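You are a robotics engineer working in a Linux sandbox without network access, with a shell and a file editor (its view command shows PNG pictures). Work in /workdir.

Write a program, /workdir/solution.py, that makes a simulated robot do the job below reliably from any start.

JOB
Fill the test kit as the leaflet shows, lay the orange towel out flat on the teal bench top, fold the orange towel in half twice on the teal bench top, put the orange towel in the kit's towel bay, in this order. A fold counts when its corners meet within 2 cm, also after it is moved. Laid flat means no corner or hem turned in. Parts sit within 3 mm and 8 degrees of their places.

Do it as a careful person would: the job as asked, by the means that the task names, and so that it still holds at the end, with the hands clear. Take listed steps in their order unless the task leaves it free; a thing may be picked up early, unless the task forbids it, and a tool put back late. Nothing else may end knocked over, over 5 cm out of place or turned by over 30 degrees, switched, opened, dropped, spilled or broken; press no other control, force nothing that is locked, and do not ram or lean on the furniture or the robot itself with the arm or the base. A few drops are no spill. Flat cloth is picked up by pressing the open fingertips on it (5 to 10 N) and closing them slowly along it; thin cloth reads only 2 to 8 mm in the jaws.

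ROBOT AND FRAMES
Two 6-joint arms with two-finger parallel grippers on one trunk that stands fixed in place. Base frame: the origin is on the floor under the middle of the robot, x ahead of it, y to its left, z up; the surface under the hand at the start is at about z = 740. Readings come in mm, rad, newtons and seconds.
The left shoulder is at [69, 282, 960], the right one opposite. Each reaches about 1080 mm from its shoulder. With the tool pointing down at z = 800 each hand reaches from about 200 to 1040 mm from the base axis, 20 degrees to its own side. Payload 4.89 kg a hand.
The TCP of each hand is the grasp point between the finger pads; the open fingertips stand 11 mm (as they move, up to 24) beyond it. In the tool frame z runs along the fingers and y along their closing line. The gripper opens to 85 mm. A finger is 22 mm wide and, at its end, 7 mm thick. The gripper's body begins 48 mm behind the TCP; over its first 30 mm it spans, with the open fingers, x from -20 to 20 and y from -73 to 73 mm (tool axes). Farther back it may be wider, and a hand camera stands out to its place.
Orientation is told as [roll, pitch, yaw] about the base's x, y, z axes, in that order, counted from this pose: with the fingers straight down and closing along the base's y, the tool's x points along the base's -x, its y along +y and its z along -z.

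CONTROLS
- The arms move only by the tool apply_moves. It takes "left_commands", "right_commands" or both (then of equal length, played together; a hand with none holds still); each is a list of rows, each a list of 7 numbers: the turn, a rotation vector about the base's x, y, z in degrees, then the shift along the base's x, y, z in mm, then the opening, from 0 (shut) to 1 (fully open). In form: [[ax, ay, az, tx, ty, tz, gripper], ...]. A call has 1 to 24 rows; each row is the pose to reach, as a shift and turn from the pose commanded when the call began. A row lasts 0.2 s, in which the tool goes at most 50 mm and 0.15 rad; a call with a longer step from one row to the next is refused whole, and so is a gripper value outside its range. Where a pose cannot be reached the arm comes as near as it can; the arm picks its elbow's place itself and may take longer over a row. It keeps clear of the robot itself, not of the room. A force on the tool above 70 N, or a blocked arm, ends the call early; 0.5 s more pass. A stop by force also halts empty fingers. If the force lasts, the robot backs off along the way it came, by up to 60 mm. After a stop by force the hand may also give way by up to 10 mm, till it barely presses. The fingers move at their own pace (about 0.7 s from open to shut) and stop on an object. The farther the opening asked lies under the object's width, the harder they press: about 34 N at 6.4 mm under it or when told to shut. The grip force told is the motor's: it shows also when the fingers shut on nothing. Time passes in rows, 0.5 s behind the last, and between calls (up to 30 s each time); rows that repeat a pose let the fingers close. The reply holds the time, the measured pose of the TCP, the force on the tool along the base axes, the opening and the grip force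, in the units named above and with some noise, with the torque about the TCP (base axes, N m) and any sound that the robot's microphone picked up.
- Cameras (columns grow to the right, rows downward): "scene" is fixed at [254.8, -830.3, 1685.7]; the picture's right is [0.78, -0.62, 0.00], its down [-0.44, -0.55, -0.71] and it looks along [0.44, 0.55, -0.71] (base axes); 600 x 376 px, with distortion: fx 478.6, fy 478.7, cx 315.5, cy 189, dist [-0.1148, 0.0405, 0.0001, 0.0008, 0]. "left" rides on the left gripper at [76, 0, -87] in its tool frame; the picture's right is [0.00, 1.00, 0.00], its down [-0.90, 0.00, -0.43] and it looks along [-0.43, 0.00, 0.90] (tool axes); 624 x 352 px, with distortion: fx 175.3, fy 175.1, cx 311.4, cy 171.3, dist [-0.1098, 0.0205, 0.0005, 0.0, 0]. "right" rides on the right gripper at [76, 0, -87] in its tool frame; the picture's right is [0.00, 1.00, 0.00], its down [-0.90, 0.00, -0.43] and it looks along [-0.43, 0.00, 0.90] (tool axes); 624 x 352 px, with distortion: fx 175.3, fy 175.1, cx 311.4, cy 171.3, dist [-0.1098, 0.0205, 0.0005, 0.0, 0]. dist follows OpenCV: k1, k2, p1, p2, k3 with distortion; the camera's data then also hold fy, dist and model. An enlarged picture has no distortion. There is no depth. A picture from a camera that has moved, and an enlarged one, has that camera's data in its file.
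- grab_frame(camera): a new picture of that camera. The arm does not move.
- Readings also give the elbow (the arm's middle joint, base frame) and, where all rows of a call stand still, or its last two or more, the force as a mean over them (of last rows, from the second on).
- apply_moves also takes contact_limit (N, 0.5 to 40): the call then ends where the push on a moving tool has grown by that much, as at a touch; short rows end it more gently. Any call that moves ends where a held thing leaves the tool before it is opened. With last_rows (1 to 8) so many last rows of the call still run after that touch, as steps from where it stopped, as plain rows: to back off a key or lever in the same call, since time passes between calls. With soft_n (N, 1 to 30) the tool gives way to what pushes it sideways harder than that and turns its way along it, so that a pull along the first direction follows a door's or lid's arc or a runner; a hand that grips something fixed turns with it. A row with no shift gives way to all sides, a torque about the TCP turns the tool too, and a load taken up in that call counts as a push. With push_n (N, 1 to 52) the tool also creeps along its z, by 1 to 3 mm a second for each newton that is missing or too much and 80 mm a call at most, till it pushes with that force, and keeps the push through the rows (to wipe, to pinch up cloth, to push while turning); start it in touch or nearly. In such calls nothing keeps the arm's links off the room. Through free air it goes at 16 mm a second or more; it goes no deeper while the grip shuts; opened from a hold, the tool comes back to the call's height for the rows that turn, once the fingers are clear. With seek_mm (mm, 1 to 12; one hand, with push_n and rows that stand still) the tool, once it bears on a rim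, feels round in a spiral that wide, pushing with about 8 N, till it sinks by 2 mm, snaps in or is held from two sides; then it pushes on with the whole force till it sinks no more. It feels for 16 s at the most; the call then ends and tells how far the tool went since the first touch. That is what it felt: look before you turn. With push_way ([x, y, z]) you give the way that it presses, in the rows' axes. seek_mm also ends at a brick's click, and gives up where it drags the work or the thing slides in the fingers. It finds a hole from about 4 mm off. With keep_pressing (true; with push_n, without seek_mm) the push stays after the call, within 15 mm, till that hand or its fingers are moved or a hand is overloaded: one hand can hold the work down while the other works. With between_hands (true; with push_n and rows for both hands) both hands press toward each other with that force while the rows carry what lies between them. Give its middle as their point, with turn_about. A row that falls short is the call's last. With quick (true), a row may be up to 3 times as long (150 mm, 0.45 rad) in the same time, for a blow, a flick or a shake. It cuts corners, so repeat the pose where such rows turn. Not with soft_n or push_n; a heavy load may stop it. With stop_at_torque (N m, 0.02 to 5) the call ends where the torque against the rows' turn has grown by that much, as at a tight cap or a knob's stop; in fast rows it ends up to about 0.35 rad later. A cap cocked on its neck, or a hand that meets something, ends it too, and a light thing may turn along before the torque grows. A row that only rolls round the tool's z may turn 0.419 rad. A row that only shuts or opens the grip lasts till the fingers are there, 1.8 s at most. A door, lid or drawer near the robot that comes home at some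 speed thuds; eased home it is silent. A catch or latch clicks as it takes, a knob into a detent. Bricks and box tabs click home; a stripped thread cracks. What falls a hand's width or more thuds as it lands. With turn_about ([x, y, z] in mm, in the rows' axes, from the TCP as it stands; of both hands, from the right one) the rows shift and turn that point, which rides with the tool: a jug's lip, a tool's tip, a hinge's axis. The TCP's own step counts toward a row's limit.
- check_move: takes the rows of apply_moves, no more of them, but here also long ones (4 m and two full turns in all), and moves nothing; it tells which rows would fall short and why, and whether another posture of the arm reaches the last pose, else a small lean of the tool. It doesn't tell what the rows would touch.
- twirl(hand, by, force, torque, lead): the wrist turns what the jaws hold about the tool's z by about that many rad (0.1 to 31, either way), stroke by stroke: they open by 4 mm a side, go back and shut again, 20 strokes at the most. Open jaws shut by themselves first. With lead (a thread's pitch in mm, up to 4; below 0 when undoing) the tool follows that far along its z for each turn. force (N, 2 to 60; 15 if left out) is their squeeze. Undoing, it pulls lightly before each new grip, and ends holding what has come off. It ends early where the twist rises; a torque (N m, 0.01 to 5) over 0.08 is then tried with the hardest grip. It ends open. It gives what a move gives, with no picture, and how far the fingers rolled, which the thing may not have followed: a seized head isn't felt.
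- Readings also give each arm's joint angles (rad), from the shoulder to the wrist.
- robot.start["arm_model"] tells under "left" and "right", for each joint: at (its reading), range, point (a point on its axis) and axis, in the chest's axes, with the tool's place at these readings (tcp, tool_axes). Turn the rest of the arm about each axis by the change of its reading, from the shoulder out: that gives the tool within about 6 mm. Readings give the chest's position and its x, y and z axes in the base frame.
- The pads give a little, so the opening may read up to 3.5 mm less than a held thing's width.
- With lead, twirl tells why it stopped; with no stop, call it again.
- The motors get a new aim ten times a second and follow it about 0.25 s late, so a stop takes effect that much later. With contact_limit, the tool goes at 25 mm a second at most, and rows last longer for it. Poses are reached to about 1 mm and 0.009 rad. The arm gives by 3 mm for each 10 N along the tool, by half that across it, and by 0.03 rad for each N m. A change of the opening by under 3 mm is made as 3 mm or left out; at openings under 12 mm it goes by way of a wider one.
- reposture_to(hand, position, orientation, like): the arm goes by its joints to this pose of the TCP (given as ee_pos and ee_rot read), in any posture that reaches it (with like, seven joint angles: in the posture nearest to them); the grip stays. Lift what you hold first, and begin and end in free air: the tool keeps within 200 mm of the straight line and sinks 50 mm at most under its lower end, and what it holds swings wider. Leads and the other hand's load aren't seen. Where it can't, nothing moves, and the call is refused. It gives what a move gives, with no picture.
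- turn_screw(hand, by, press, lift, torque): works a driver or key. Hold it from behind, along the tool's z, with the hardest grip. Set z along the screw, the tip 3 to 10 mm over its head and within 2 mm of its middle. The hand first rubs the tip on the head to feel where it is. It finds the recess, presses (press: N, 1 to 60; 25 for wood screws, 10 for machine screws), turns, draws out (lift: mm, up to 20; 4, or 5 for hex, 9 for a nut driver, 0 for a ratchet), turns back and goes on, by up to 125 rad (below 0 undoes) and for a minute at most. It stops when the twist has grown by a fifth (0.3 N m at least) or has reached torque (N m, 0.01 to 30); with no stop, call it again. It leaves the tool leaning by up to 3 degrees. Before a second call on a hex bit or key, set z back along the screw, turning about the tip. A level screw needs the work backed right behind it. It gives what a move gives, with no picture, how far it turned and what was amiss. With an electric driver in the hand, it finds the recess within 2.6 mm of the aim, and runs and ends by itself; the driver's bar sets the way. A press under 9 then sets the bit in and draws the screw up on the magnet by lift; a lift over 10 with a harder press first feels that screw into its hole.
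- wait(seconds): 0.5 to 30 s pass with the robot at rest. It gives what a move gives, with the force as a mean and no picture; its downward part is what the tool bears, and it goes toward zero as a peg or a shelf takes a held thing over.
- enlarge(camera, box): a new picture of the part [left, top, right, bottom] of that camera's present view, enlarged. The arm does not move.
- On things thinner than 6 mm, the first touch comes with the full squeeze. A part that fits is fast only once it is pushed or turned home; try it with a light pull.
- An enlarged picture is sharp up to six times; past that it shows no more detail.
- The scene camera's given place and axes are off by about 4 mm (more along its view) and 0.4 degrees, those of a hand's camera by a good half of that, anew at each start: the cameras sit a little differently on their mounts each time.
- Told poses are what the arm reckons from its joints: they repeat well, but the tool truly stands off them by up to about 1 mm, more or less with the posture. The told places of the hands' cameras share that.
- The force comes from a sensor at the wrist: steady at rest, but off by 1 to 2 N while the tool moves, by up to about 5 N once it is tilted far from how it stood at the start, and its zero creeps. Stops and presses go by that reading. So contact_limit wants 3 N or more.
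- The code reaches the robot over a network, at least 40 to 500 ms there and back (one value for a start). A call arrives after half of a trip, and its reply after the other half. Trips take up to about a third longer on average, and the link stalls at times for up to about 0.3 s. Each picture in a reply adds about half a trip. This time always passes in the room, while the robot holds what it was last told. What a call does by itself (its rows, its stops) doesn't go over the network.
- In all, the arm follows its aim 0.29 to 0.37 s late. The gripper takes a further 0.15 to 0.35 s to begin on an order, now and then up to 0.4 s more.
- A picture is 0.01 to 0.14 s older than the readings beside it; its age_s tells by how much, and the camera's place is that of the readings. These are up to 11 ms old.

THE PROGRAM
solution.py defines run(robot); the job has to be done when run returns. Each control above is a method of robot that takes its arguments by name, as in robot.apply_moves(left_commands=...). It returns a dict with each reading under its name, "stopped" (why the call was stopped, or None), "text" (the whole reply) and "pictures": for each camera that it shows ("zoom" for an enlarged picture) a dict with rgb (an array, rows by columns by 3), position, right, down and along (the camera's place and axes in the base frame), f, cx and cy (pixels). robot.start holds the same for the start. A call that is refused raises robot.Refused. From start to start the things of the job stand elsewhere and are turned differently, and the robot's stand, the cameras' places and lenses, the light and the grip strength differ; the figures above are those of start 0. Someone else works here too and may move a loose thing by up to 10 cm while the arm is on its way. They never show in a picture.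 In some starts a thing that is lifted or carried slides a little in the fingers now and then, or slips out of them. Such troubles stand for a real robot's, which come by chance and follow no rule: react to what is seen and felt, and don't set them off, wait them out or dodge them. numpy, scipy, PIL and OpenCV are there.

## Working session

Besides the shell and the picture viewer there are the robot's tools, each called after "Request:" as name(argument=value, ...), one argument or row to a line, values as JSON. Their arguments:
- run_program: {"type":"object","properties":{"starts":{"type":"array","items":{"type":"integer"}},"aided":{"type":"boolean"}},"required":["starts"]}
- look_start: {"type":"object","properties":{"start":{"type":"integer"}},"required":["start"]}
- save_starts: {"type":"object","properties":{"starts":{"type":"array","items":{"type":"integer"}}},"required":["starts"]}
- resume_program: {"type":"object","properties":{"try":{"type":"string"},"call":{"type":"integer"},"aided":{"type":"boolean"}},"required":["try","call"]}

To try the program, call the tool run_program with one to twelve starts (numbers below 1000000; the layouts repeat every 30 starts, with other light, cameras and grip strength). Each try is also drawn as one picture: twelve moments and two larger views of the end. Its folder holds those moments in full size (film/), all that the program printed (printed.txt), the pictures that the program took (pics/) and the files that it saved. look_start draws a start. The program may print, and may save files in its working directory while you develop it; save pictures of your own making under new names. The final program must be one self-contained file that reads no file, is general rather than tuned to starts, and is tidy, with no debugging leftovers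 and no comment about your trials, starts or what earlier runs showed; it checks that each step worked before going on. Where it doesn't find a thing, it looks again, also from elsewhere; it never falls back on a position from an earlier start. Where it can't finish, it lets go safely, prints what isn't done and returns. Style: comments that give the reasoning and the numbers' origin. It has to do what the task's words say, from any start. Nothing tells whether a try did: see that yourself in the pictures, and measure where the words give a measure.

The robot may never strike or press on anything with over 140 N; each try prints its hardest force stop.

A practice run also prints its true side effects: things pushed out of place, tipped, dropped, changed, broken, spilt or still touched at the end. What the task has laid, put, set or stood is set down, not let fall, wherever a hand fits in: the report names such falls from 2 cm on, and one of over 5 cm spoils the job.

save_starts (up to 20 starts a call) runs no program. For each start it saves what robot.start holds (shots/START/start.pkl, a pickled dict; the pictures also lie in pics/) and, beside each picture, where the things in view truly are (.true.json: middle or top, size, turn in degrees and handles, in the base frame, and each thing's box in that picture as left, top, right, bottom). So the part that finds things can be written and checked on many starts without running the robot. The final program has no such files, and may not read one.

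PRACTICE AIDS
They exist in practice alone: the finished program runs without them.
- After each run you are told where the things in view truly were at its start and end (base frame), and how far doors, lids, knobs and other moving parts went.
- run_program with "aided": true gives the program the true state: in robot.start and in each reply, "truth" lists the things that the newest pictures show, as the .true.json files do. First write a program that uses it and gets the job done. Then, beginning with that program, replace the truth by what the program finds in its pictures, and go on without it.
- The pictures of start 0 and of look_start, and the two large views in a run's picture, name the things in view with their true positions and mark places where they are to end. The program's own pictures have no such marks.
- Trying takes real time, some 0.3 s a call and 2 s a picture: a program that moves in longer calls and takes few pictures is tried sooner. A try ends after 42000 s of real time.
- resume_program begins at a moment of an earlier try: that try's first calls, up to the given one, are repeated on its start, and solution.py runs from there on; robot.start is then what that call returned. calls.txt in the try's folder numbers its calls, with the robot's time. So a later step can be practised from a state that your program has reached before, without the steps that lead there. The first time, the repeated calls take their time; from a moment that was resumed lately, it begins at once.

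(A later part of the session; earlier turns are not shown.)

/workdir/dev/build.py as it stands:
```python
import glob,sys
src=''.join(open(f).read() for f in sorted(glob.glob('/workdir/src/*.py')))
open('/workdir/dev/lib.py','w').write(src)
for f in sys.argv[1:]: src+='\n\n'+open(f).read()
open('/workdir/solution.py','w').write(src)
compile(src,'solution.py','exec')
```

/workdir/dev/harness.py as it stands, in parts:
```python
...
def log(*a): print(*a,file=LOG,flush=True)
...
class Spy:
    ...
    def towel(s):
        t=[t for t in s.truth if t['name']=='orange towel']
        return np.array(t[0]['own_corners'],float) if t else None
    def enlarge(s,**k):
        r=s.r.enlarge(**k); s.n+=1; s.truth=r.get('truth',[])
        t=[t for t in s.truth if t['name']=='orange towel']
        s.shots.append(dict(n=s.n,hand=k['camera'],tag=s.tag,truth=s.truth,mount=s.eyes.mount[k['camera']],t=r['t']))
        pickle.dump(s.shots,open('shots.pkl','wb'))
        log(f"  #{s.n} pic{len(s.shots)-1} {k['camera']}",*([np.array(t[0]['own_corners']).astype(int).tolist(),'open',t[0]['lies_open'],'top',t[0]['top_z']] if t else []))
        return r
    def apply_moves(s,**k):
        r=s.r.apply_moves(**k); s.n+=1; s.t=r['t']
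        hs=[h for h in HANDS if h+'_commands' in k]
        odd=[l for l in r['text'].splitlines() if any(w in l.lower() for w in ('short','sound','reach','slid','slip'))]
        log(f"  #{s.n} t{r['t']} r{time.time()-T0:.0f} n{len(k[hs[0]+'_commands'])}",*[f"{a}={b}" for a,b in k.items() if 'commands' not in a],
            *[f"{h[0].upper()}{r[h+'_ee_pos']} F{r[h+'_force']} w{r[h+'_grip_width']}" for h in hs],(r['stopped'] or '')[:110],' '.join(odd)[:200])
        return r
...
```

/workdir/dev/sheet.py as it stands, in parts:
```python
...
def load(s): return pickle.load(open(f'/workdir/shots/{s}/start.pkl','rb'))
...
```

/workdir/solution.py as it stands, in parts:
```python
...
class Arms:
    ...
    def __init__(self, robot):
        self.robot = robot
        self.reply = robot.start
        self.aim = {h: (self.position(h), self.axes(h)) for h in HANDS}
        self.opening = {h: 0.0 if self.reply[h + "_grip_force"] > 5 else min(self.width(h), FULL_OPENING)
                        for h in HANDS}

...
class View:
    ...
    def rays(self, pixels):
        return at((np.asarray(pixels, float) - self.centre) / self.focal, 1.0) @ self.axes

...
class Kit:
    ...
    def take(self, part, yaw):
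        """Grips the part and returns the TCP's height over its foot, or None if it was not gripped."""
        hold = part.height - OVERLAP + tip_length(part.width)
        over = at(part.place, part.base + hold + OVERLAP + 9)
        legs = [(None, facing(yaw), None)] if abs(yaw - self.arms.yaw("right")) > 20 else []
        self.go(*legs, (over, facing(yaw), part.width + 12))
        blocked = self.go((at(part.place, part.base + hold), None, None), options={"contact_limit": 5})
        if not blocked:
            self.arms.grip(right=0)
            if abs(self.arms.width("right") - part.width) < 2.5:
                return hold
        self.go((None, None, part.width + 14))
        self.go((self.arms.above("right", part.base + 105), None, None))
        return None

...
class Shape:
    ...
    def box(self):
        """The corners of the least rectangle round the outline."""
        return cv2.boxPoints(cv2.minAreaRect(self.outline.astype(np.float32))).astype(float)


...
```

Request:
run_program(
  starts=[3,9,11,12,13,15,16,18,23,24,26,27],
  aided=true,
)

```text
start 3: the program crashed; ended at 5 s after 3 calls; force stops 0; side effects: none; picture: runs/009_start3/film.png
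truly, at the start (base frame, mm): blue test gauge middle [688.0, -179.0, 755.0], turned -108.0 degrees; green test gauge middle [569.0, -178.0, 755.0], turned 5.0 degrees; red test gauge middle [601.0, -274.0, 755.0], turned 57.0 degrees; small test adapter middle [809.0, -110.0, 756.0], turned -131.0 degrees; test coupling middle [798.0, -241.0, 758.0], turned 157.0 degrees; medium test adapter middle [470.0, -295.0, 756.0], turned -24.0 degrees; test coupling middle [473.0, -30.0, 758.0], turned -33.0 degrees; large test adapter middle [795.0, -163.0, 756.0], turned -92.0 degrees; test coupling middle [593.0, -27.0, 758.0], turned 95.0 degrees; orange towel middle [568.0, 126.0, 755.0], its own corners [[624.0, 176.0, 741.0], [682.0, 121.0, 765.0], [490.0, 68.0, 741.0], [459.0, 184.0, 741.0]], 40% lying open; teal bench top top [750.0, -120.0, 740.0], turned -90.0 degrees; kit's towel bay top [672.0, -445.0, 744.0], turned -90.0 degrees; test kit case middle [608.0, -445.0, 754.0], turned -90.0 degrees
truly, at the end (base frame, mm): blue test gauge middle [688.0, -179.0, 755.0], turned -108.0 degrees; green test gauge middle [569.0, -178.0, 755.0], turned 5.0 degrees; red test gauge middle [601.0, -274.0, 755.0], turned 57.0 degrees; small test adapter middle [809.0, -110.0, 756.0], turned -131.0 degrees; test coupling middle [798.0, -241.0, 758.0], turned 157.0 degrees; medium test adapter middle [470.0, -295.0, 756.0], turned -24.0 degrees; test coupling middle [473.0, -30.0, 758.0], turned -33.0 degrees; large test adapter middle [795.0, -163.0, 756.0], turned -92.0 degrees; test coupling middle [593.0, -27.0, 758.0], turned 95.0 degrees; orange towel middle [568.0, 126.0, 755.0], its own corners [[624.0, 176.0, 741.0], [682.0, 121.0, 765.0], [490.0, 68.0,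 741.0], [459.0, 184.0, 741.0]], 40% lying open; teal bench top top [750.0, -120.0, 740.0], turned -90.0 degrees; kit's towel bay top [672.0, -445.0, 744.0], turned -90.0 degrees; test kit case middle [608.0, -445.0, 754.0], turned -90.0 degrees
Traceback (most recent call last):
  File "solution.py", line 1002, in run
    kit=Kit(arms,eyes); kit.calibrate()
                        ~~~~~~~~~~~~~^^
  File "solution.py", line 553, in calibrate
    views = [self.locate_case()]
             ~~~~~~~~~~~~~~~~^^
  File "solution.py", line 544, in locate_case
    view = self.look(WIDE)
  File "solution.py", line 535, in look
    return self.eyes.look("right", box)
           ~~~~~~~~~~~~~~^^^^^^^^^^^^^^
  File "solution.py", line 261, in look
    picture = self.robot.enlarge(camera=hand, box=box)["pictures"]["zoom"]
              ~~~~~~~~~~~~~~~~~~^^^^^^^^^^^^^^^^^^^^^^
  File "solution.py", line 968, in enlarge
    s.shots.append(dict(n=s.n,hand=k['camera'],tag=s.tag,truth=s.truth,mount=s.eyes.mount[k['camera']],t=r['t']))
                                                                                                         ~^^^^^
KeyError: 't'

start 9: the program crashed; ended at 5 s after 3 calls; force stops 0; side effects: none; picture: runs/009_start9/film.png
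truly, at the start (base frame, mm): blue test gauge middle [586.0, -121.0, 755.0], turned -35.0 degrees; green test gauge middle [571.0, 12.0, 755.0], turned 15.0 degrees; red test gauge middle [691.0, -105.0, 755.0], turned -44.0 degrees; small test adapter middle [705.0, 8.0, 756.0], turned 56.0 degrees; test coupling middle [660.0, -251.0, 758.0], turned -150.0 degrees; medium test adapter middle [500.0, -74.0, 756.0], turned -52.0 degrees; test coupling middle [784.0, -225.0, 758.0], turned 83.0 degrees; large test adapter middle [497.0, -10.0, 756.0], turned -95.0 degrees; test coupling middle [591.0, -203.0, 758.0], turned -119.0 degrees; orange towel middle [577.0, 217.0, 757.0], its own corners [[630.0, 221.0, 741.0], [674.0, 156.0, 748.0], [469.0, 214.0, 741.0], [553.0, 302.0, 755.0]], 31% lying open; teal bench top top [750.0, -70.0, 740.0], turned -90.0 degrees; kit's towel bay top [672.0, -395.0, 744.0], turned -90.0 degrees; test kit case middle [608.0, -395.0, 754.0], turned -90.0 degrees
truly, at the end (base frame, mm): blue test gauge middle [586.0, -121.0, 755.0], turned -35.0 degrees; green test gauge middle [571.0, 12.0, 755.0], turned 15.0 degrees; red test gauge middle [691.0, -105.0, 755.0], turned -44.0 degrees; small test adapter middle [705.0, 8.0, 756.0], turned 56.0 degrees; test coupling middle [660.0, -251.0, 758.0], turned -150.0 degrees; medium test adapter middle [500.0, -74.0, 756.0], turned -52.0 degrees; test coupling middle [784.0, -225.0, 758.0], turned 83.0 degrees; large test adapter middle [497.0, -10.0, 756.0], turned -95.0 degrees; test coupling middle [591.0, -203.0, 758.0], turned -119.0 degrees; orange towel middle [577.0, 217.0, 757.0], its own corners [[630.0, 221.0, 741.0], [674.0, 156.0, 748.0], [469.0, 214.0, 741.0],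 [553.0, 302.0, 755.0]], 31% lying open; teal bench top top [750.0, -70.0, 740.0], turned -90.0 degrees; kit's towel bay top [672.0, -395.0, 744.0], turned -90.0 degrees; test kit case middle [608.0, -395.0, 754.0], turned -90.0 degrees
Traceback (most recent call last):
  File "solution.py", line 1002, in run
    kit=Kit(arms,eyes); kit.calibrate()
                        ~~~~~~~~~~~~~^^
  File "solution.py", line 553, in calibrate
    views = [self.locate_case()]
             ~~~~~~~~~~~~~~~~^^
  File "solution.py", line 544, in locate_case
    view = self.look(WIDE)
  File "solution.py", line 535, in look
    return self.eyes.look("right", box)
           ~~~~~~~~~~~~~~^^^^^^^^^^^^^^
  File "solution.py", line 261, in look
    picture = self.robot.enlarge(camera=hand, box=box)["pictures"]["zoom"]
              ~~~~~~~~~~~~~~~~~~^^^^^^^^^^^^^^^^^^^^^^
  File "solution.py", line 968, in enlarge
    s.shots.append(dict(n=s.n,hand=k['camera'],tag=s.tag,truth=s.truth,mount=s.eyes.mount[k['camera']],t=r['t']))
                                                                                                         ~^^^^^
KeyError: 't'

start 11: the program crashed; ended at 5 s after 3 calls; force stops 0; side effects: none; picture: runs/009_start11/film.png
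truly, at the start (base frame, mm): blue test gauge middle [337.0, -27.0, 755.0], turned -151.0 degrees; green test gauge middle [566.0, -119.0, 755.0], turned -114.0 degrees; red test gauge middle [481.0, 24.0, 755.0], turned 85.0 degrees; small test adapter middle [571.0, -254.0, 756.0], turned -44.0 degrees; test coupling middle [591.0, -52.0, 758.0], turned -157.0 degrees; medium test adapter middle [331.0, -148.0, 756.0], turned 15.0 degrees; test coupling middle [445.0, -95.0, 758.0], turned -14.0 degrees; large test adapter middle [515.0, -247.0, 756.0], turned 86.0 degrees; test coupling middle [495.0, -134.0, 758.0], turned -37.0 degrees; orange towel middle [402.0, 125.0, 758.0], its own corners [[458.0, 141.0, 741.0], [507.0, 86.0, 765.0], [302.0, 96.0, 741.0], [382.0, 212.0, 765.0]], 31% lying open; teal bench top top [600.0, -70.0, 740.0], turned -90.0 degrees; kit's towel bay top [522.0, -395.0, 744.0], turned -90.0 degrees; test kit case middle [458.0, -395.0, 754.0], turned -90.0 degrees; test kit leaflet middle [764.0, -44.0, 873.0], turned -93.0 degrees
truly, at the end (base frame, mm): blue test gauge middle [337.0, -27.0, 755.0], turned -151.0 degrees; green test gauge middle [566.0, -119.0, 755.0], turned -114.0 degrees; red test gauge middle [481.0, 24.0, 755.0], turned 85.0 degrees; small test adapter middle [571.0, -254.0, 756.0], turned -44.0 degrees; test coupling middle [591.0, -52.0, 758.0], turned -157.0 degrees; medium test adapter middle [331.0, -148.0, 756.0], turned 15.0 degrees; test coupling middle [445.0, -95.0, 758.0], turned -14.0 degrees; large test adapter middle [515.0, -247.0, 756.0], turned 86.0 degrees; test coupling middle [495.0, -134.0, 758.0], turned -37.0 degrees; orange towel middle [402.0, 125.0, 758.0], its own corners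 [[458.0, 141.0, 741.0], [507.0, 86.0, 765.0], [302.0, 96.0, 741.0], [382.0, 212.0, 765.0]], 31% lying open; teal bench top top [600.0, -70.0, 740.0], turned -90.0 degrees; kit's towel bay top [522.0, -395.0, 744.0], turned -90.0 degrees; test kit case middle [458.0, -395.0, 754.0], turned -90.0 degrees; test kit leaflet middle [764.0, -44.0, 873.0], turned -93.0 degrees
Traceback (most recent call last):
  File "solution.py", line 1002, in run
    kit=Kit(arms,eyes); kit.calibrate()
                        ~~~~~~~~~~~~~^^
  File "solution.py", line 553, in calibrate
    views = [self.locate_case()]
             ~~~~~~~~~~~~~~~~^^
  File "solution.py", line 544, in locate_case
    view = self.look(WIDE)
  File "solution.py", line 535, in look
    return self.eyes.look("right", box)
           ~~~~~~~~~~~~~~^^^^^^^^^^^^^^
  File "solution.py", line 261, in look
    picture = self.robot.enlarge(camera=hand, box=box)["pictures"]["zoom"]
              ~~~~~~~~~~~~~~~~~~^^^^^^^^^^^^^^^^^^^^^^
  File "solution.py", line 968, in enlarge
    s.shots.append(dict(n=s.n,hand=k['camera'],tag=s.tag,truth=s.truth,mount=s.eyes.mount[k['camera']],t=r['t']))
                                                                                                         ~^^^^^
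KeyError: 't'

start 12: the program crashed; ended at 5 s after 3 calls; force stops 0; side effects: none; picture: runs/009_start12/film.png
truly, at the start (base frame, mm): blue test gauge middle [579.0, -103.0, 755.0], turned -78.0 degrees; green test gauge middle [646.0, -204.0, 755.0], turned -47.0 degrees; red test gauge middle [555.0, -189.0, 755.0], turned -6.0 degrees; small test adapter middle [697.0, -76.0, 756.0], turned 151.0 degrees; test coupling middle [453.0, -97.0, 758.0], turned 21.0 degrees; medium test adapter middle [562.0, -300.0, 756.0], turned -107.0 degrees; test coupling middle [480.0, -211.0, 758.0], turned 95.0 degrees; large test adapter middle [612.0, -289.0, 756.0], turned -92.0 degrees; test coupling middle [388.0, -155.0, 758.0], turned 120.0 degrees; orange towel middle [509.0, 97.0, 755.0], its own corners [[558.0, 114.0, 741.0], [613.0, 55.0, 743.0], [409.0, 82.0, 741.0], [513.0, 177.0, 746.0]], 32% lying open; teal bench top top [700.0, -120.0, 740.0], turned -90.0 degrees; kit's towel bay top [622.0, -445.0, 744.0], turned -90.0 degrees; test kit case middle [558.0, -445.0, 754.0], turned -90.0 degrees; test kit leaflet middle [894.0, -338.0, 873.0], turned -80.0 degrees
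truly, at the end (base frame, mm): blue test gauge middle [579.0, -103.0, 755.0], turned -78.0 degrees; green test gauge middle [646.0, -204.0, 755.0], turned -47.0 degrees; red test gauge middle [555.0, -189.0, 755.0], turned -6.0 degrees; small test adapter middle [697.0, -76.0, 756.0], turned 151.0 degrees; test coupling middle [453.0, -97.0, 758.0], turned 21.0 degrees; medium test adapter middle [562.0, -300.0, 756.0], turned -107.0 degrees; test coupling middle [480.0, -211.0, 758.0], turned 95.0 degrees; large test adapter middle [612.0, -289.0, 756.0], turned -92.0 degrees; test coupling middle [388.0, -155.0, 758.0], turned 120.0 degrees; orange towel middle [509.0, 97.0, 755.0], its own corners [[558.0, 114.0, 741.0], [613.0, 55.0, 743.0], [409.0, 82.0, 741.0], [513.0, 177.0, 746.0]], 32% lying open; teal bench top top [700.0, -120.0, 740.0], turned -90.0 degrees; kit's towel bay top [622.0, -445.0, 744.0], turned -90.0 degrees; test kit case middle [558.0, -445.0, 754.0], turned -90.0 degrees
Traceback (most recent call last):
  File "solution.py", line 1002, in run
    kit=Kit(arms,eyes); kit.calibrate()
                        ~~~~~~~~~~~~~^^
  File "solution.py", line 553, in calibrate
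    views = [self.locate_case()]
             ~~~~~~~~~~~~~~~~^^
  File "solution.py", line 544, in locate_case
    view = self.look(WIDE)
  File "solution.py", line 535, in look
    return self.eyes.look("right", box)
           ~~~~~~~~~~~~~~^^^^^^^^^^^^^^
  File "solution.py", line 261, in look
    picture = self.robot.enlarge(camera=hand, box=box)["pictures"]["zoom"]
              ~~~~~~~~~~~~~~~~~~^^^^^^^^^^^^^^^^^^^^^^
  File "solution.py", line 968, in enlarge
    s.shots.append(dict(n=s.n,hand=k['camera'],tag=s.tag,truth=s.truth,mount=s.eyes.mount[k['camera']],t=r['t']))
                                                                                                         ~^^^^^
KeyError: 't'

start 13: the program crashed; ended at 5 s after 3 calls; force stops 0; side effects: none; picture: runs/009_start13/film.png
truly, at the start (base frame, mm): blue test gauge middle [505.0, -143.0, 755.0], turned -114.0 degrees; green test gauge middle [393.0, -1.0, 755.0], turned 79.0 degrees; red test gauge middle [665.0, -7.0, 755.0], turned 11.0 degrees; small test adapter middle [465.0, -61.0, 756.0], turned -81.0 degrees; test coupling middle [398.0, -63.0, 758.0], turned -6.0 degrees; medium test adapter middle [460.0, -4.0, 756.0], turned -167.0 degrees; test coupling middle [607.0, -107.0, 758.0], turned 122.0 degrees; large test adapter middle [409.0, -241.0, 756.0], turned -155.0 degrees; test coupling middle [524.0, -250.0, 758.0], turned -102.0 degrees; orange towel middle [494.0, 166.0, 757.0], its own corners [[534.0, 209.0, 741.0], [609.0, 166.0, 750.0], [422.0, 135.0, 741.0], [432.0, 255.0, 741.0]], 30% lying open; teal bench top top [650.0, -70.0, 740.0], turned -90.0 degrees; kit's towel bay top [572.0, -395.0, 744.0], turned -90.0 degrees; test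 kit case middle [508.0, -395.0, 754.0], turned -90.0 degrees; test kit leaflet middle [839.0, -52.0, 873.0], turned -90.0 degrees
truly, at the end (base frame, mm): blue test gauge middle [505.0, -143.0, 755.0], turned -114.0 degrees; green test gauge middle [393.0, -1.0, 755.0], turned 79.0 degrees; red test gauge middle [665.0, -7.0, 755.0], turned 11.0 degrees; small test adapter middle [465.0, -61.0, 756.0], turned -81.0 degrees; test coupling middle [398.0, -63.0, 758.0], turned -6.0 degrees; medium test adapter middle [460.0, -4.0, 756.0], turned -167.0 degrees; test coupling middle [607.0, -107.0, 758.0], turned 122.0 degrees; large test adapter middle [409.0, -241.0, 756.0], turned -155.0 degrees; test coupling middle [524.0, -250.0, 758.0], turned -102.0 degrees; orange towel middle [494.0, 166.0, 757.0], its own corners [[534.0, 209.0, 741.0], [609.0, 166.0, 750.0], [422.0, 135.0, 741.0], [432.0, 255.0, 741.0]], 30% lying open; teal bench top top [650.0, -70.0, 740.0], turned -90.0 degrees; kit's towel bay top [572.0, -395.0, 744.0], turned -90.0 degrees; test kit case middle [508.0, -395.0, 754.0], turned -90.0 degrees
Traceback (most recent call last):
  File "solution.py", line 1002, in run
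    kit=Kit(arms,eyes); kit.calibrate()
                        ~~~~~~~~~~~~~^^
  File "solution.py", line 553, in calibrate
    views = [self.locate_case()]
             ~~~~~~~~~~~~~~~~^^
  File "solution.py", line 544, in locate_case
    view = self.look(WIDE)
  File "solution.py", line 535, in look
    return self.eyes.look("right", box)
           ~~~~~~~~~~~~~~^^^^^^^^^^^^^^
  File "solution.py", line 261, in look
    picture = self.robot.enlarge(camera=hand, box=box)["pictures"]["zoom"]
              ~~~~~~~~~~~~~~~~~~^^^^^^^^^^^^^^^^^^^^^^
  File "solution.py", line 968, in enlarge
    s.shots.append(dict(n=s.n,hand=k['camera'],tag=s.tag,truth=s.truth,mount=s.eyes.mount[k['camera']],t=r['t']))
                                                                                                         ~^^^^^
KeyError: 't'

start 15: the program crashed; ended at 5 s after 3 calls; force stops 0; side effects: none; picture: runs/009_start15/film.png
truly, at the start (base frame, mm): blue test gauge middle [536.0, -30.0, 755.0], turned 47.0 degrees; green test gauge middle [625.0, -132.0, 755.0], turned 149.0 degrees; red test gauge middle [540.0, -194.0, 755.0], turned -18.0 degrees; small test adapter middle [592.0, -256.0, 756.0], turned -91.0 degrees; test coupling middle [699.0, -297.0, 758.0], turned -70.0 degrees; medium test adapter middle [547.0, -272.0, 756.0], turned 77.0 degrees; test coupling middle [698.0, -179.0, 758.0], turned 156.0 degrees; large test adapter middle [766.0, -149.0, 756.0], turned 170.0 degrees; test coupling middle [705.0, -128.0, 758.0], turned 130.0 degrees; orange towel middle [584.0, 161.0, 754.0], its own corners [[639.0, 150.0, 741.0], [686.0, 97.0, 744.0], [500.0, 177.0, 741.0], [582.0, 249.0, 767.0]], 33% lying open; teal bench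 top top [750.0, -120.0, 740.0], turned -90.0 degrees; kit's towel bay top [672.0, -445.0, 744.0], turned -90.0 degrees; test kit case middle [608.0, -445.0, 754.0], turned -90.0 degrees
truly, at the end (base frame, mm): blue test gauge middle [536.0, -30.0, 755.0], turned 47.0 degrees; green test gauge middle [625.0, -132.0, 755.0], turned 149.0 degrees; red test gauge middle [540.0, -194.0, 755.0], turned -18.0 degrees; small test adapter middle [592.0, -256.0, 756.0], turned -91.0 degrees; test coupling middle [699.0, -297.0, 758.0], turned -70.0 degrees; medium test adapter middle [547.0, -272.0, 756.0], turned 77.0 degrees; test coupling middle [698.0, -179.0, 758.0], turned 156.0 degrees; large test adapter middle [766.0, -149.0, 756.0], turned 170.0 degrees; test coupling middle [705.0, -128.0, 758.0], turned 130.0 degrees; orange towel middle [584.0, 161.0, 754.0], its own corners [[639.0, 150.0, 741.0], [686.0, 97.0, 744.0], [500.0, 177.0, 741.0], [582.0, 249.0, 767.0]], 33% lying open; teal bench top top [750.0, -120.0, 740.0], turned -90.0 degrees; kit's towel bay top [672.0, -445.0, 744.0], turned -90.0 degrees; test kit case middle [608.0, -445.0, 754.0], turned -90.0 degrees
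Traceback (most recent call last):
  File "solution.py", line 1002, in run
    kit=Kit(arms,eyes); kit.calibrate()
                        ~~~~~~~~~~~~~^^
  File "solution.py", line 553, in calibrate
    views = [self.locate_case()]
             ~~~~~~~~~~~~~~~~^^
  File "solution.py", line 544, in locate_case
    view = self.look(WIDE)
  File "solution.py", line 535, in look
    return self.eyes.look("right", box)
           ~~~~~~~~~~~~~~^^^^^^^^^^^^^^
  File "solution.py", line 261, in look
    picture = self.robot.enlarge(camera=hand, box=box)["pictures"]["zoom"]
              ~~~~~~~~~~~~~~~~~~^^^^^^^^^^^^^^^^^^^^^^
  File "solution.py", line 968, in enlarge
    s.shots.append(dict(n=s.n,hand=k['camera'],tag=s.tag,truth=s.truth,mount=s.eyes.mount[k['camera']],t=r['t']))
                                                                                                         ~^^^^^
KeyError: 't'

start 16: the program crashed; ended at 5 s after 3 calls; force stops 0; side effects: none; picture: runs/009_start16/film.png
truly, at the start (base frame, mm): blue test gauge middle [645.0, 37.0, 755.0], turned -42.0 degrees; green test gauge middle [547.0, -166.0, 755.0], turned 48.0 degrees; red test gauge middle [534.0, 26.0, 755.0], turned -108.0 degrees; small test adapter middle [637.0, -92.0, 756.0], turned 103.0 degrees; test coupling middle [507.0, -98.0, 758.0], turned -44.0 degrees; medium test adapter middle [472.0, -148.0, 756.0], turned 157.0 degrees; test coupling middle [615.0, -173.0, 758.0], turned -44.0 degrees; large test adapter middle [770.0, -78.0, 756.0], turned 65.0 degrees; test coupling middle [672.0, -190.0, 758.0], turned -27.0 degrees; orange towel middle [530.0, 191.0, 751.0], its own corners [[589.0, 204.0, 741.0], [652.0, 158.0, 744.0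], [440.0, 159.0, 741.0], [393.0, 281.0, 741.0]], 43% lying open; teal bench top top [700.0, -70.0, 740.0], turned -90.0 degrees; kit's towel bay top [622.0, -395.0, 744.0], turned -90.0 degrees; test kit case middle [558.0, -395.0, 754.0], turned -90.0 degrees
truly, at the end (base frame, mm): blue test gauge middle [645.0, 37.0, 755.0], turned -42.0 degrees; green test gauge middle [547.0, -166.0, 755.0], turned 48.0 degrees; red test gauge middle [534.0, 26.0, 755.0], turned -108.0 degrees; small test adapter middle [637.0, -92.0, 756.0], turned 103.0 degrees; test coupling middle [507.0, -98.0, 758.0], turned -44.0 degrees; medium test adapter middle [472.0, -148.0, 756.0], turned 157.0 degrees; test coupling middle [615.0, -173.0, 758.0], turned -44.0 degrees; large test adapter middle [770.0, -78.0, 756.0], turned 65.0 degrees; test coupling middle [672.0, -190.0, 758.0], turned -27.0 degrees; orange towel middle [530.0, 191.0, 751.0], its own corners [[589.0, 204.0, 741.0], [652.0, 158.0, 744.0], [440.0, 159.0, 741.0], [393.0, 281.0, 741.0]], 43% lying open; teal bench top top [700.0, -70.0, 740.0], turned -90.0 degrees; kit's towel bay top [622.0, -395.0, 744.0], turned -90.0 degrees; test kit case middle [558.0, -395.0, 754.0], turned -90.0 degrees
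Traceback (most recent call last):
  File "solution.py", line 1002, in run
    kit=Kit(arms,eyes); kit.calibrate()
                        ~~~~~~~~~~~~~^^
  File "solution.py", line 553, in calibrate
    views = [self.locate_case()]
             ~~~~~~~~~~~~~~~~^^
  File "solution.py", line 544, in locate_case
    view = self.look(WIDE)
  File "solution.py", line 535, in look
    return self.eyes.look("right", box)
           ~~~~~~~~~~~~~~^^^^^^^^^^^^^^
  File "solution.py", line 261, in look
    picture = self.robot.enlarge(camera=hand, box=box)["pictures"]["zoom"]
              ~~~~~~~~~~~~~~~~~~^^^^^^^^^^^^^^^^^^^^^^
  File "solution.py", line 968, in enlarge
    s.shots.append(dict(n=s.n,hand=k['camera'],tag=s.tag,truth=s.truth,mount=s.eyes.mount[k['camera']],t=r['t']))
                                                                                                         ~^^^^^
KeyError: 't'

start 18: the program crashed; ended at 5 s after 3 calls; force stops 0; side effects: none; picture: runs/009_start18/film.png
truly, at the start (base frame, mm): blue test gauge middle [388.0, -112.0, 755.0], turned -93.0 degrees; green test gauge middle [548.0, -173.0, 755.0], turned 61.0 degrees; red test gauge middle [659.0, -105.0, 755.0], turned 109.0 degrees; small test adapter middle [561.0, -33.0, 756.0], turned -85.0 degrees; test coupling middle [403.0, -210.0, 758.0], turned -67.0 degrees; medium test adapter middle [621.0, -192.0, 756.0], turned -150.0 degrees; test coupling middle [564.0, -100.0, 758.0], turned 10.0 degrees; large test adapter middle [657.0, 47.0, 756.0], turned 133.0 degrees; test coupling middle [448.0, -134.0, 758.0], turned -152.0 degrees; orange towel middle [521.0, 178.0, 757.0], its own corners [[574.0, 196.0, 741.0], [628.0, 152.0, 747.0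], [436.0, 155.0, 741.0], [508.0, 251.0, 775.0]], 31% lying open; teal bench top top [650.0, -70.0, 740.0], turned -90.0 degrees; kit's towel bay top [572.0, -395.0, 744.0], turned -90.0 degrees; test kit case middle [508.0, -395.0, 754.0], turned -90.0 degrees; test kit leaflet middle [860.0, -178.0, 873.0], turned -88.0 degrees
truly, at the end (base frame, mm): blue test gauge middle [388.0, -112.0, 755.0], turned -93.0 degrees; green test gauge middle [548.0, -173.0, 755.0], turned 61.0 degrees; red test gauge middle [659.0, -105.0, 755.0], turned 109.0 degrees; small test adapter middle [561.0, -33.0, 756.0], turned -85.0 degrees; test coupling middle [403.0, -210.0, 758.0], turned -67.0 degrees; medium test adapter middle [621.0, -192.0, 756.0], turned -150.0 degrees; test coupling middle [564.0, -100.0, 758.0], turned 10.0 degrees; large test adapter middle [657.0, 47.0, 756.0], turned 133.0 degrees; test coupling middle [448.0, -134.0, 758.0], turned -152.0 degrees; orange towel middle [521.0, 178.0, 757.0], its own corners [[574.0, 196.0, 741.0], [628.0, 152.0, 747.0], [436.0, 155.0, 741.0], [508.0, 251.0, 775.0]], 31% lying open; teal bench top top [650.0, -70.0, 740.0], turned -90.0 degrees; kit's towel bay top [572.0, -395.0, 744.0], turned -90.0 degrees; test kit case middle [508.0, -395.0, 754.0], turned -90.0 degrees; test kit leaflet middle [860.0, -178.0, 873.0], turned -88.0 degrees
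Traceback (most recent call last):
  File "solution.py", line 1002, in run
    kit=Kit(arms,eyes); kit.calibrate()
                        ~~~~~~~~~~~~~^^
  File "solution.py", line 553, in calibrate
    views = [self.locate_case()]
             ~~~~~~~~~~~~~~~~^^
  File "solution.py", line 544, in locate_case
    view = self.look(WIDE)
  File "solution.py", line 535, in look
    return self.eyes.look("right", box)
           ~~~~~~~~~~~~~~^^^^^^^^^^^^^^
  File "solution.py", line 261, in look
    picture = self.robot.enlarge(camera=hand, box=box)["pictures"]["zoom"]
              ~~~~~~~~~~~~~~~~~~^^^^^^^^^^^^^^^^^^^^^^
  File "solution.py", line 968, in enlarge
    s.shots.append(dict(n=s.n,hand=k['camera'],tag=s.tag,truth=s.truth,mount=s.eyes.mount[k['camera']],t=r['t']))
                                                                                                         ~^^^^^
KeyError: 't'

start 23: the program crashed; ended at 4 s after 3 calls; force stops 0; side effects: none; picture: runs/009_start23/film.png
truly, at the start (base frame, mm): blue test gauge middle [717.0, 43.0, 755.0], turned 93.0 degrees; green test gauge middle [793.0, -233.0, 755.0], turned -23.0 degrees; red test gauge middle [745.0, -140.0, 755.0], turned 50.0 degrees; small test adapter middle [594.0, 27.0, 756.0], turned 160.0 degrees; test coupling middle [633.0, -158.0, 758.0], turned 30.0 degrees; medium test adapter middle [661.0, -104.0, 756.0], turned 41.0 degrees; test coupling middle [586.0, -27.0, 758.0], turned 2.0 degrees; large test adapter middle [457.0, -136.0, 756.0], turned -91.0 degrees; test coupling middle [615.0, -210.0, 758.0], turned -174.0 degrees; orange towel middle [630.0, 194.0, 755.0], its own corners [[684.0, 212.0, 741.0], [739.0, 153.0, 742.0],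 [552.0, 202.0, 741.0], [617.0, 267.0, 757.0]], 33% lying open; teal bench top top [750.0, -70.0, 740.0], turned -90.0 degrees; kit's towel bay top [672.0, -395.0, 744.0], turned -90.0 degrees; test kit case middle [608.0, -395.0, 754.0], turned -90.0 degrees
truly, at the end (base frame, mm): blue test gauge middle [717.0, 43.0, 755.0], turned 93.0 degrees; green test gauge middle [793.0, -233.0, 755.0], turned -23.0 degrees; red test gauge middle [745.0, -140.0, 755.0], turned 50.0 degrees; small test adapter middle [594.0, 27.0, 756.0], turned 160.0 degrees; test coupling middle [633.0, -158.0, 758.0], turned 30.0 degrees; medium test adapter middle [661.0, -104.0, 756.0], turned 41.0 degrees; test coupling middle [586.0, -27.0, 758.0], turned 2.0 degrees; large test adapter middle [457.0, -136.0, 756.0], turned -91.0 degrees; test coupling middle [615.0, -210.0, 758.0], turned -174.0 degrees; orange towel middle [630.0, 194.0, 755.0], its own corners [[684.0, 212.0, 741.0], [739.0, 153.0, 742.0], [552.0, 202.0, 741.0], [617.0, 267.0, 757.0]], 33% lying open; teal bench top top [750.0, -70.0, 740.0], turned -90.0 degrees; kit's towel bay top [672.0, -395.0, 744.0], turned -90.0 degrees; test kit case middle [608.0, -395.0, 754.0], turned -90.0 degrees
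Traceback (most recent call last):
  File "solution.py", line 1002, in run
    kit=Kit(arms,eyes); kit.calibrate()
                        ~~~~~~~~~~~~~^^
  File "solution.py", line 553, in calibrate
    views = [self.locate_case()]
             ~~~~~~~~~~~~~~~~^^
  File "solution.py", line 544, in locate_case
    view = self.look(WIDE)
  File "solution.py", line 535, in look
    return self.eyes.look("right", box)
           ~~~~~~~~~~~~~~^^^^^^^^^^^^^^
  File "solution.py", line 261, in look
    picture = self.robot.enlarge(camera=hand, box=box)["pictures"]["zoom"]
              ~~~~~~~~~~~~~~~~~~^^^^^^^^^^^^^^^^^^^^^^
  File "solution.py", line 968, in enlarge
    s.shots.append(dict(n=s.n,hand=k['camera'],tag=s.tag,truth=s.truth,mount=s.eyes.mount[k['camera']],t=r['t']))
                                                                                                         ~^^^^^
KeyError: 't'

start 24: the program crashed; ended at 4 s after 3 calls; force stops 0; side effects: none; picture: runs/009_start24/film.png
truly, at the start (base frame, mm): blue test gauge middle [478.0, -119.0, 755.0], turned 145.0 degrees; green test gauge middle [703.0, -165.0, 755.0], turned -103.0 degrees; red test gauge middle [634.0, 53.0, 755.0], turned 87.0 degrees; small test adapter middle [571.0, -114.0, 756.0], turned -166.0 degrees; test coupling middle [529.0, 2.0, 758.0], turned 83.0 degrees; medium test adapter middle [360.0, -94.0, 756.0], turned 47.0 degrees; test coupling middle [555.0, -160.0, 758.0], turned 51.0 degrees; large test adapter middle [335.0, -246.0, 756.0], turned 175.0 degrees; test coupling middle [381.0, -142.0, 758.0], turned 54.0 degrees; orange towel middle [508.0, 194.0, 756.0], its own corners [[560.0, 216.0, 741.0], [606.0, 147.0, 752.0],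 [403.0, 174.0, 741.0], [533.0, 277.0, 758.0]], 32% lying open; teal bench top top [650.0, -70.0, 740.0], turned -90.0 degrees; kit's towel bay top [572.0, -395.0, 744.0], turned -90.0 degrees; test kit leaflet middle [877.0, -199.0, 873.0], turned -91.0 degrees; test kit case middle [508.0, -395.0, 754.0], turned -90.0 degrees
truly, at the end (base frame, mm): blue test gauge middle [478.0, -119.0, 755.0], turned 145.0 degrees; green test gauge middle [703.0, -165.0, 755.0], turned -103.0 degrees; red test gauge middle [634.0, 53.0, 755.0], turned 87.0 degrees; small test adapter middle [571.0, -114.0, 756.0], turned -166.0 degrees; test coupling middle [529.0, 2.0, 758.0], turned 83.0 degrees; medium test adapter middle [360.0, -94.0, 756.0], turned 47.0 degrees; test coupling middle [555.0, -160.0, 758.0], turned 51.0 degrees; large test adapter middle [335.0, -246.0, 756.0], turned 175.0 degrees; test coupling middle [381.0, -142.0, 758.0], turned 54.0 degrees; orange towel middle [508.0, 194.0, 756.0], its own corners [[560.0, 216.0, 741.0], [606.0, 147.0, 752.0], [403.0, 174.0, 741.0], [533.0, 277.0, 758.0]], 32% lying open; teal bench top top [650.0, -70.0, 740.0], turned -90.0 degrees; kit's towel bay top [572.0, -395.0, 744.0], turned -90.0 degrees; test kit case middle [508.0, -395.0, 754.0], turned -90.0 degrees
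Traceback (most recent call last):
  File "solution.py", line 1002, in run
    kit=Kit(arms,eyes); kit.calibrate()
                        ~~~~~~~~~~~~~^^
  File "solution.py", line 553, in calibrate
    views = [self.locate_case()]
             ~~~~~~~~~~~~~~~~^^
  File "solution.py", line 544, in locate_case
    view = self.look(WIDE)
  File "solution.py", line 535, in look
    return self.eyes.look("right", box)
           ~~~~~~~~~~~~~~^^^^^^^^^^^^^^
  File "solution.py", line 261, in look
    picture = self.robot.enlarge(camera=hand, box=box)["pictures"]["zoom"]
              ~~~~~~~~~~~~~~~~~~^^^^^^^^^^^^^^^^^^^^^^
  File "solution.py", line 968, in enlarge
    s.shots.append(dict(n=s.n,hand=k['camera'],tag=s.tag,truth=s.truth,mount=s.eyes.mount[k['camera']],t=r['t']))
                                                                                                         ~^^^^^
KeyError: 't'

start 26: the program crashed; ended at 5 s after 3 calls; force stops 0; side effects: none; picture: runs/009_start26/film.png
truly, at the start (base frame, mm): blue test gauge middle [490.0, -236.0, 755.0], turned 102.0 degrees; green test gauge middle [629.0, -215.0, 755.0], turned 165.0 degrees; red test gauge middle [695.0, -2.0, 755.0], turned 150.0 degrees; small test adapter middle [752.0, -232.0, 756.0], turned -140.0 degrees; test coupling middle [650.0, -109.0, 758.0], turned -48.0 degrees; medium test adapter middle [480.0, -32.0, 756.0], turned 52.0 degrees; test coupling middle [579.0, -124.0, 758.0], turned 132.0 degrees; large test adapter middle [602.0, -49.0, 756.0], turned 11.0 degrees; test coupling middle [679.0, -67.0, 758.0], turned -78.0 degrees; orange towel middle [586.0, 174.0, 756.0], its own corners [[629.0, 191.0, 741.0], [690.0, 174.0, 745.0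], [513.0, 147.0, 741.0], [521.0, 223.0, 741.0]], 26% lying open; teal bench top top [750.0, -70.0, 740.0], turned -90.0 degrees; kit's towel bay top [672.0, -395.0, 744.0], turned -90.0 degrees; test kit case middle [608.0, -395.0, 754.0], turned -90.0 degrees
truly, at the end (base frame, mm): blue test gauge middle [490.0, -236.0, 755.0], turned 102.0 degrees; green test gauge middle [629.0, -215.0, 755.0], turned 165.0 degrees; red test gauge middle [695.0, -2.0, 755.0], turned 150.0 degrees; small test adapter middle [752.0, -232.0, 756.0], turned -140.0 degrees; test coupling middle [650.0, -109.0, 758.0], turned -48.0 degrees; medium test adapter middle [480.0, -32.0, 756.0], turned 52.0 degrees; test coupling middle [579.0, -124.0, 758.0], turned 132.0 degrees; large test adapter middle [602.0, -49.0, 756.0], turned 11.0 degrees; test coupling middle [679.0, -67.0, 758.0], turned -78.0 degrees; orange towel middle [586.0, 174.0, 756.0], its own corners [[629.0, 191.0, 741.0], [690.0, 174.0, 745.0], [513.0, 147.0, 741.0], [521.0, 223.0, 741.0]], 26% lying open; teal bench top top [750.0, -70.0, 740.0], turned -90.0 degrees; kit's towel bay top [672.0, -395.0, 744.0], turned -90.0 degrees; test kit case middle [608.0, -395.0, 754.0], turned -90.0 degrees
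Traceback (most recent call last):
  File "solution.py", line 1002, in run
    kit=Kit(arms,eyes); kit.calibrate()
                        ~~~~~~~~~~~~~^^
  File "solution.py", line 553, in calibrate
    views = [self.locate_case()]
             ~~~~~~~~~~~~~~~~^^
  File "solution.py", line 544, in locate_case
    view = self.look(WIDE)
  File "solution.py", line 535, in look
    return self.eyes.look("right", box)
           ~~~~~~~~~~~~~~^^^^^^^^^^^^^^
  File "solution.py", line 261, in look
    picture = self.robot.enlarge(camera=hand, box=box)["pictures"]["zoom"]
              ~~~~~~~~~~~~~~~~~~^^^^^^^^^^^^^^^^^^^^^^
  File "solution.py", line 968, in enlarge
    s.shots.append(dict(n=s.n,hand=k['camera'],tag=s.tag,truth=s.truth,mount=s.eyes.mount[k['camera']],t=r['t']))
                                                                                                         ~^^^^^
KeyError: 't'

start 27: the program crashed; ended at 4 s after 3 calls; force stops 0; side effects: none; picture: runs/009_start27/film.png
truly, at the start (base frame, mm): blue test gauge middle [399.0, -154.0, 755.0], turned 54.0 degrees; green test gauge middle [717.0, -213.0, 755.0], turned 107.0 degrees; red test gauge middle [638.0, -20.0, 755.0], turned -124.0 degrees; small test adapter middle [640.0, -180.0, 756.0], turned 105.0 degrees; test coupling middle [517.0, -293.0, 758.0], turned 174.0 degrees; medium test adapter middle [681.0, -104.0, 756.0], turned 47.0 degrees; test coupling middle [620.0, -243.0, 758.0], turned -84.0 degrees; large test adapter middle [403.0, -291.0, 756.0], turned 113.0 degrees; test coupling middle [623.0, -91.0, 758.0], turned -40.0 degrees; orange towel middle [552.0, 182.0, 756.0], its own corners [[610.0, 202.0, 741.0], [663.0, 136.0, 754.0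], [455.0, 148.0, 741.0], [442.0, 278.0, 741.0]], 37% lying open; teal bench top top [700.0, -120.0, 740.0], turned -90.0 degrees; kit's towel bay top [622.0, -445.0, 744.0], turned -90.0 degrees; test kit case middle [558.0, -445.0, 754.0], turned -90.0 degrees; test kit leaflet middle [889.0, -197.0, 873.0], turned -92.0 degrees
truly, at the end (base frame, mm): blue test gauge middle [399.0, -154.0, 755.0], turned 54.0 degrees; green test gauge middle [717.0, -213.0, 755.0], turned 107.0 degrees; red test gauge middle [638.0, -20.0, 755.0], turned -124.0 degrees; small test adapter middle [640.0, -180.0, 756.0], turned 105.0 degrees; test coupling middle [517.0, -293.0, 758.0], turned 174.0 degrees; medium test adapter middle [681.0, -104.0, 756.0], turned 47.0 degrees; test coupling middle [620.0, -243.0, 758.0], turned -84.0 degrees; large test adapter middle [403.0, -291.0, 756.0], turned 113.0 degrees; test coupling middle [623.0, -91.0, 758.0], turned -40.0 degrees; orange towel middle [552.0, 182.0, 756.0], its own corners [[610.0, 202.0, 741.0], [663.0, 136.0, 754.0], [455.0, 148.0, 741.0], [442.0, 278.0, 741.0]], 37% lying open; teal bench top top [700.0, -120.0, 740.0], turned -90.0 degrees; kit's towel bay top [622.0, -445.0, 744.0], turned -90.0 degrees; test kit case middle [558.0, -445.0, 754.0], turned -90.0 degrees
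Traceback (most recent call last):
  File "solution.py", line 1002, in run
    kit=Kit(arms,eyes); kit.calibrate()
                        ~~~~~~~~~~~~~^^
  File "solution.py", line 553, in calibrate
    views = [self.locate_case()]
             ~~~~~~~~~~~~~~~~^^
  File "solution.py", line 544, in locate_case
    view = self.look(WIDE)
  File "solution.py", line 535, in look
    return self.eyes.look("right", box)
           ~~~~~~~~~~~~~~^^^^^^^^^^^^^^
  File "solution.py", line 261, in look
    picture = self.robot.enlarge(camera=hand, box=box)["pictures"]["zoom"]
              ~~~~~~~~~~~~~~~~~~^^^^^^^^^^^^^^^^^^^^^^
  File "solution.py", line 968, in enlarge
    s.shots.append(dict(n=s.n,hand=k['camera'],tag=s.tag,truth=s.truth,mount=s.eyes.mount[k['camera']],t=r['t']))
                                                                                                         ~^^^^^
KeyError: 't'
```

```bash
cd /workdir/runs; for d in 009*; do echo $d $(grep -c . $d/log.txt) $(grep '#' $d/log.txt | grep -v pic | tail -1 | cut -c1-30); done
```

```text
009_start11 2 #2 t4.2 r17 n5 R[539.4, -250
009_start12 2 #2 t4.5 r18 n5 R[540.1, -250
009_start13 2 #2 t4.2 r17 n5 R[540.3, -249
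009_start15 2 #2 t4.8 r17 n7 R[539.6, -249
009_start16 2 #2 t4.6 r20 n6 R[539.8, -249
009_start18 2 #2 t4.6 r19 n6 R[539.3, -249
009_start23 2 #2 t4.0 r13 n4 R[539.9, -249
009_start24 2 #2 t3.6 r12 n4 R[539.2, -250
009_start26 2 #2 t4.5 r19 n4 R[539.9, -249
009_start27 2 #2 t4.3 r13 n5 R[539.3, -249
009_start3 2 #2 t4.5 r14 n5 R[539.1, -250
009_start9 2 #2 t4.4 r14 n7 R[539.0, -249
```

```bash
cd /workdir && sed -i "s/,t=r\['t'\]))/,t=s.t))/" dev/harness.py && cat > dev/mock.py <<'E'
"""kinematic mock: python3 dev/mock.py  (runs solution.py in /tmp/mock)"""
import os,sys,runpy,numpy as np,cv2,pickle
from scipy.spatial.transform import Rotation as R
D=np.diag([-1.,1,-1])
class Refused(Exception): pass
class Mock:
    Refused=Refused
    def __init__(s,states,start=3):
        s.start=pickle.load(open(f'/workdir/shots/{start}/start.pkl','rb')); s.t=0; s.states=states; s.k=0
        s.p={h:np.array(s.start[h+'_ee_pos'],float) for h in('left','right')}; s.a={h:D.copy() for h in s.p}; s.w={h:85. for h in s.p}; s.held=False
    def rep(s,st=None):
        r={'t':round(s.t,1),'stopped':st,'text':''}
        for h in s.p:
            r[h+'_ee_pos']=s.p[h].round(1).tolist(); r[h+'_ee_rot']=R.from_matrix(s.a[h]@D.T).as_euler('xyz').tolist(); r[h+'_force']=[0,0,0]; r[h+'_torque']=[0,0,0]
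            r[h+'_grip_width']=max(s.w[h],3.0); r[h+'_grip_force']=30 if s.w[h]<3 else 0
        return r
    def apply_moves(s,**k):
        st=None; n=set()
        for h in s.p:
            rows=k.get(h+'_commands')
            if rows is None: continue
            rows=np.array(rows,float); n.add(len(rows)); assert 1<=len(rows)<=24 and len(n)==1 and np.isfinite(rows).all()
            prev=np.zeros(7)
            for r in rows:
                turn=(R.from_rotvec(r[:3],degrees=True)*R.from_rotvec(prev[:3],degrees=True).inv()).magnitude(); d=np.linalg.norm(r[3:6]-prev[3:6])
                if d>50 or turn>(0.419 if d==0 else 0.15): raise Refused(f'{h} {d} {turn}')
                prev=r
            if 'contact_limit' in k and len(rows)>8: prev=rows[5]; st='force'
            s.p[h]=s.p[h]+prev[3:6]; s.a[h]=R.from_rotvec(prev[:3],degrees=True).as_matrix()@s.a[h]; s.w[h]=prev[6]*85
            if 'push_n' in k: s.p[h][2]=764
            if s.p[h][2]<750: print('LOW',h,s.p[h])
        held=min(s.w.values())<2
        if s.held and not held: s.k=min(s.k+1,len(s.states)-1)
        s.held=held; s.t+=0.2*n.pop()+0.7
        return s.rep(st)
    def wait(s,seconds): return s.rep()
    def enlarge(s,camera,box):
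        A=s.a[camera]; o=s.p[camera]+A@[76,0,-87]; ax=np.array([[0,1,0],[-.903,0,-.43],[-.43,0,.903]])@A.T
        z=624/(box[2]-box[0]); f=175.3*z; cx=(311.4-box[0])*z; cy=(171.3-box[1])*z; H=int((box[3]-box[1])*z)
        u,v=np.meshgrid(np.arange(624),np.arange(H)); rays=np.stack([(u-cx)/f,(v-cy)/f,np.ones(u.shape)],-1)@ax
        P=(o+rays*((742-o[2])/np.minimum(rays[...,2],-1e-3))[...,None])[...,:2].astype(np.float32)
        world=np.full((1600,1400,3),120,np.uint8); world[800-710:800+470,410:1090]=(78,130,128)
        poly=np.array(s.states[s.k],float); cv2.fillPoly(world,[(poly+(0,800)).astype(np.int32)],(205,100,30))
        im=cv2.remap(world,P[...,0],P[...,1]+800,cv2.INTER_LINEAR)
        tr=[{'name':'orange towel','own_corners':np.c_[poly[:4],[741]*4].tolist(),'lies_open':1,'top_z':742}]
        return {'truth':tr,'pictures':{'zoom':dict(rgb=im,position=o,right=ax[0],down=ax[1],along=ax[2],f=f,cx=cx,cy=cy)}}
STATES=[[(480,80),(600,70),(620,190),(470,200)],[(450,100),(560,90),(700,330),(640,400),(480,300)],[(440,120),(720,120),(720,400),(440,400)],
        [(440,120),(580,120),(580,400),(440,400)],[(440,120),(580,120),(580,260),(440,260)],[(600,-515),(740,-515),(740,-375),(600,-375)]]
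os.makedirs('/tmp/mock',exist_ok=True); os.chdir('/tmp/mock')
for start in map(int,sys.argv[1:] or [3]):
    g=runpy.run_path('/workdir/solution.py'); g=g['run'].__globals__
    def cal(self,*a,**k): self.case=g['Case']((536.5,-445),0)
    g['Kit'].calibrate=cal; g['Kit'].fill=cal; g['Kit'].locate_case=cal; g['Kit'].check=lambda s:None
    m=Mock(STATES,start); g['run'](m); print('mock time',round(m.t),'state',m.k)
    if os.path.exists('log.txt'): os.system('grep -A14 Traceback log.txt')
E
python3 dev/build.py dev/harness.py dev/x2.py && python3 dev/mock.py 3 9 11 12
```

```text
flat after 2
mock time 102 state 5
flat after 2
mock time 103 state 5
flat after 2
mock time 101 state 5
flat after 2
mock time 101 state 5
```

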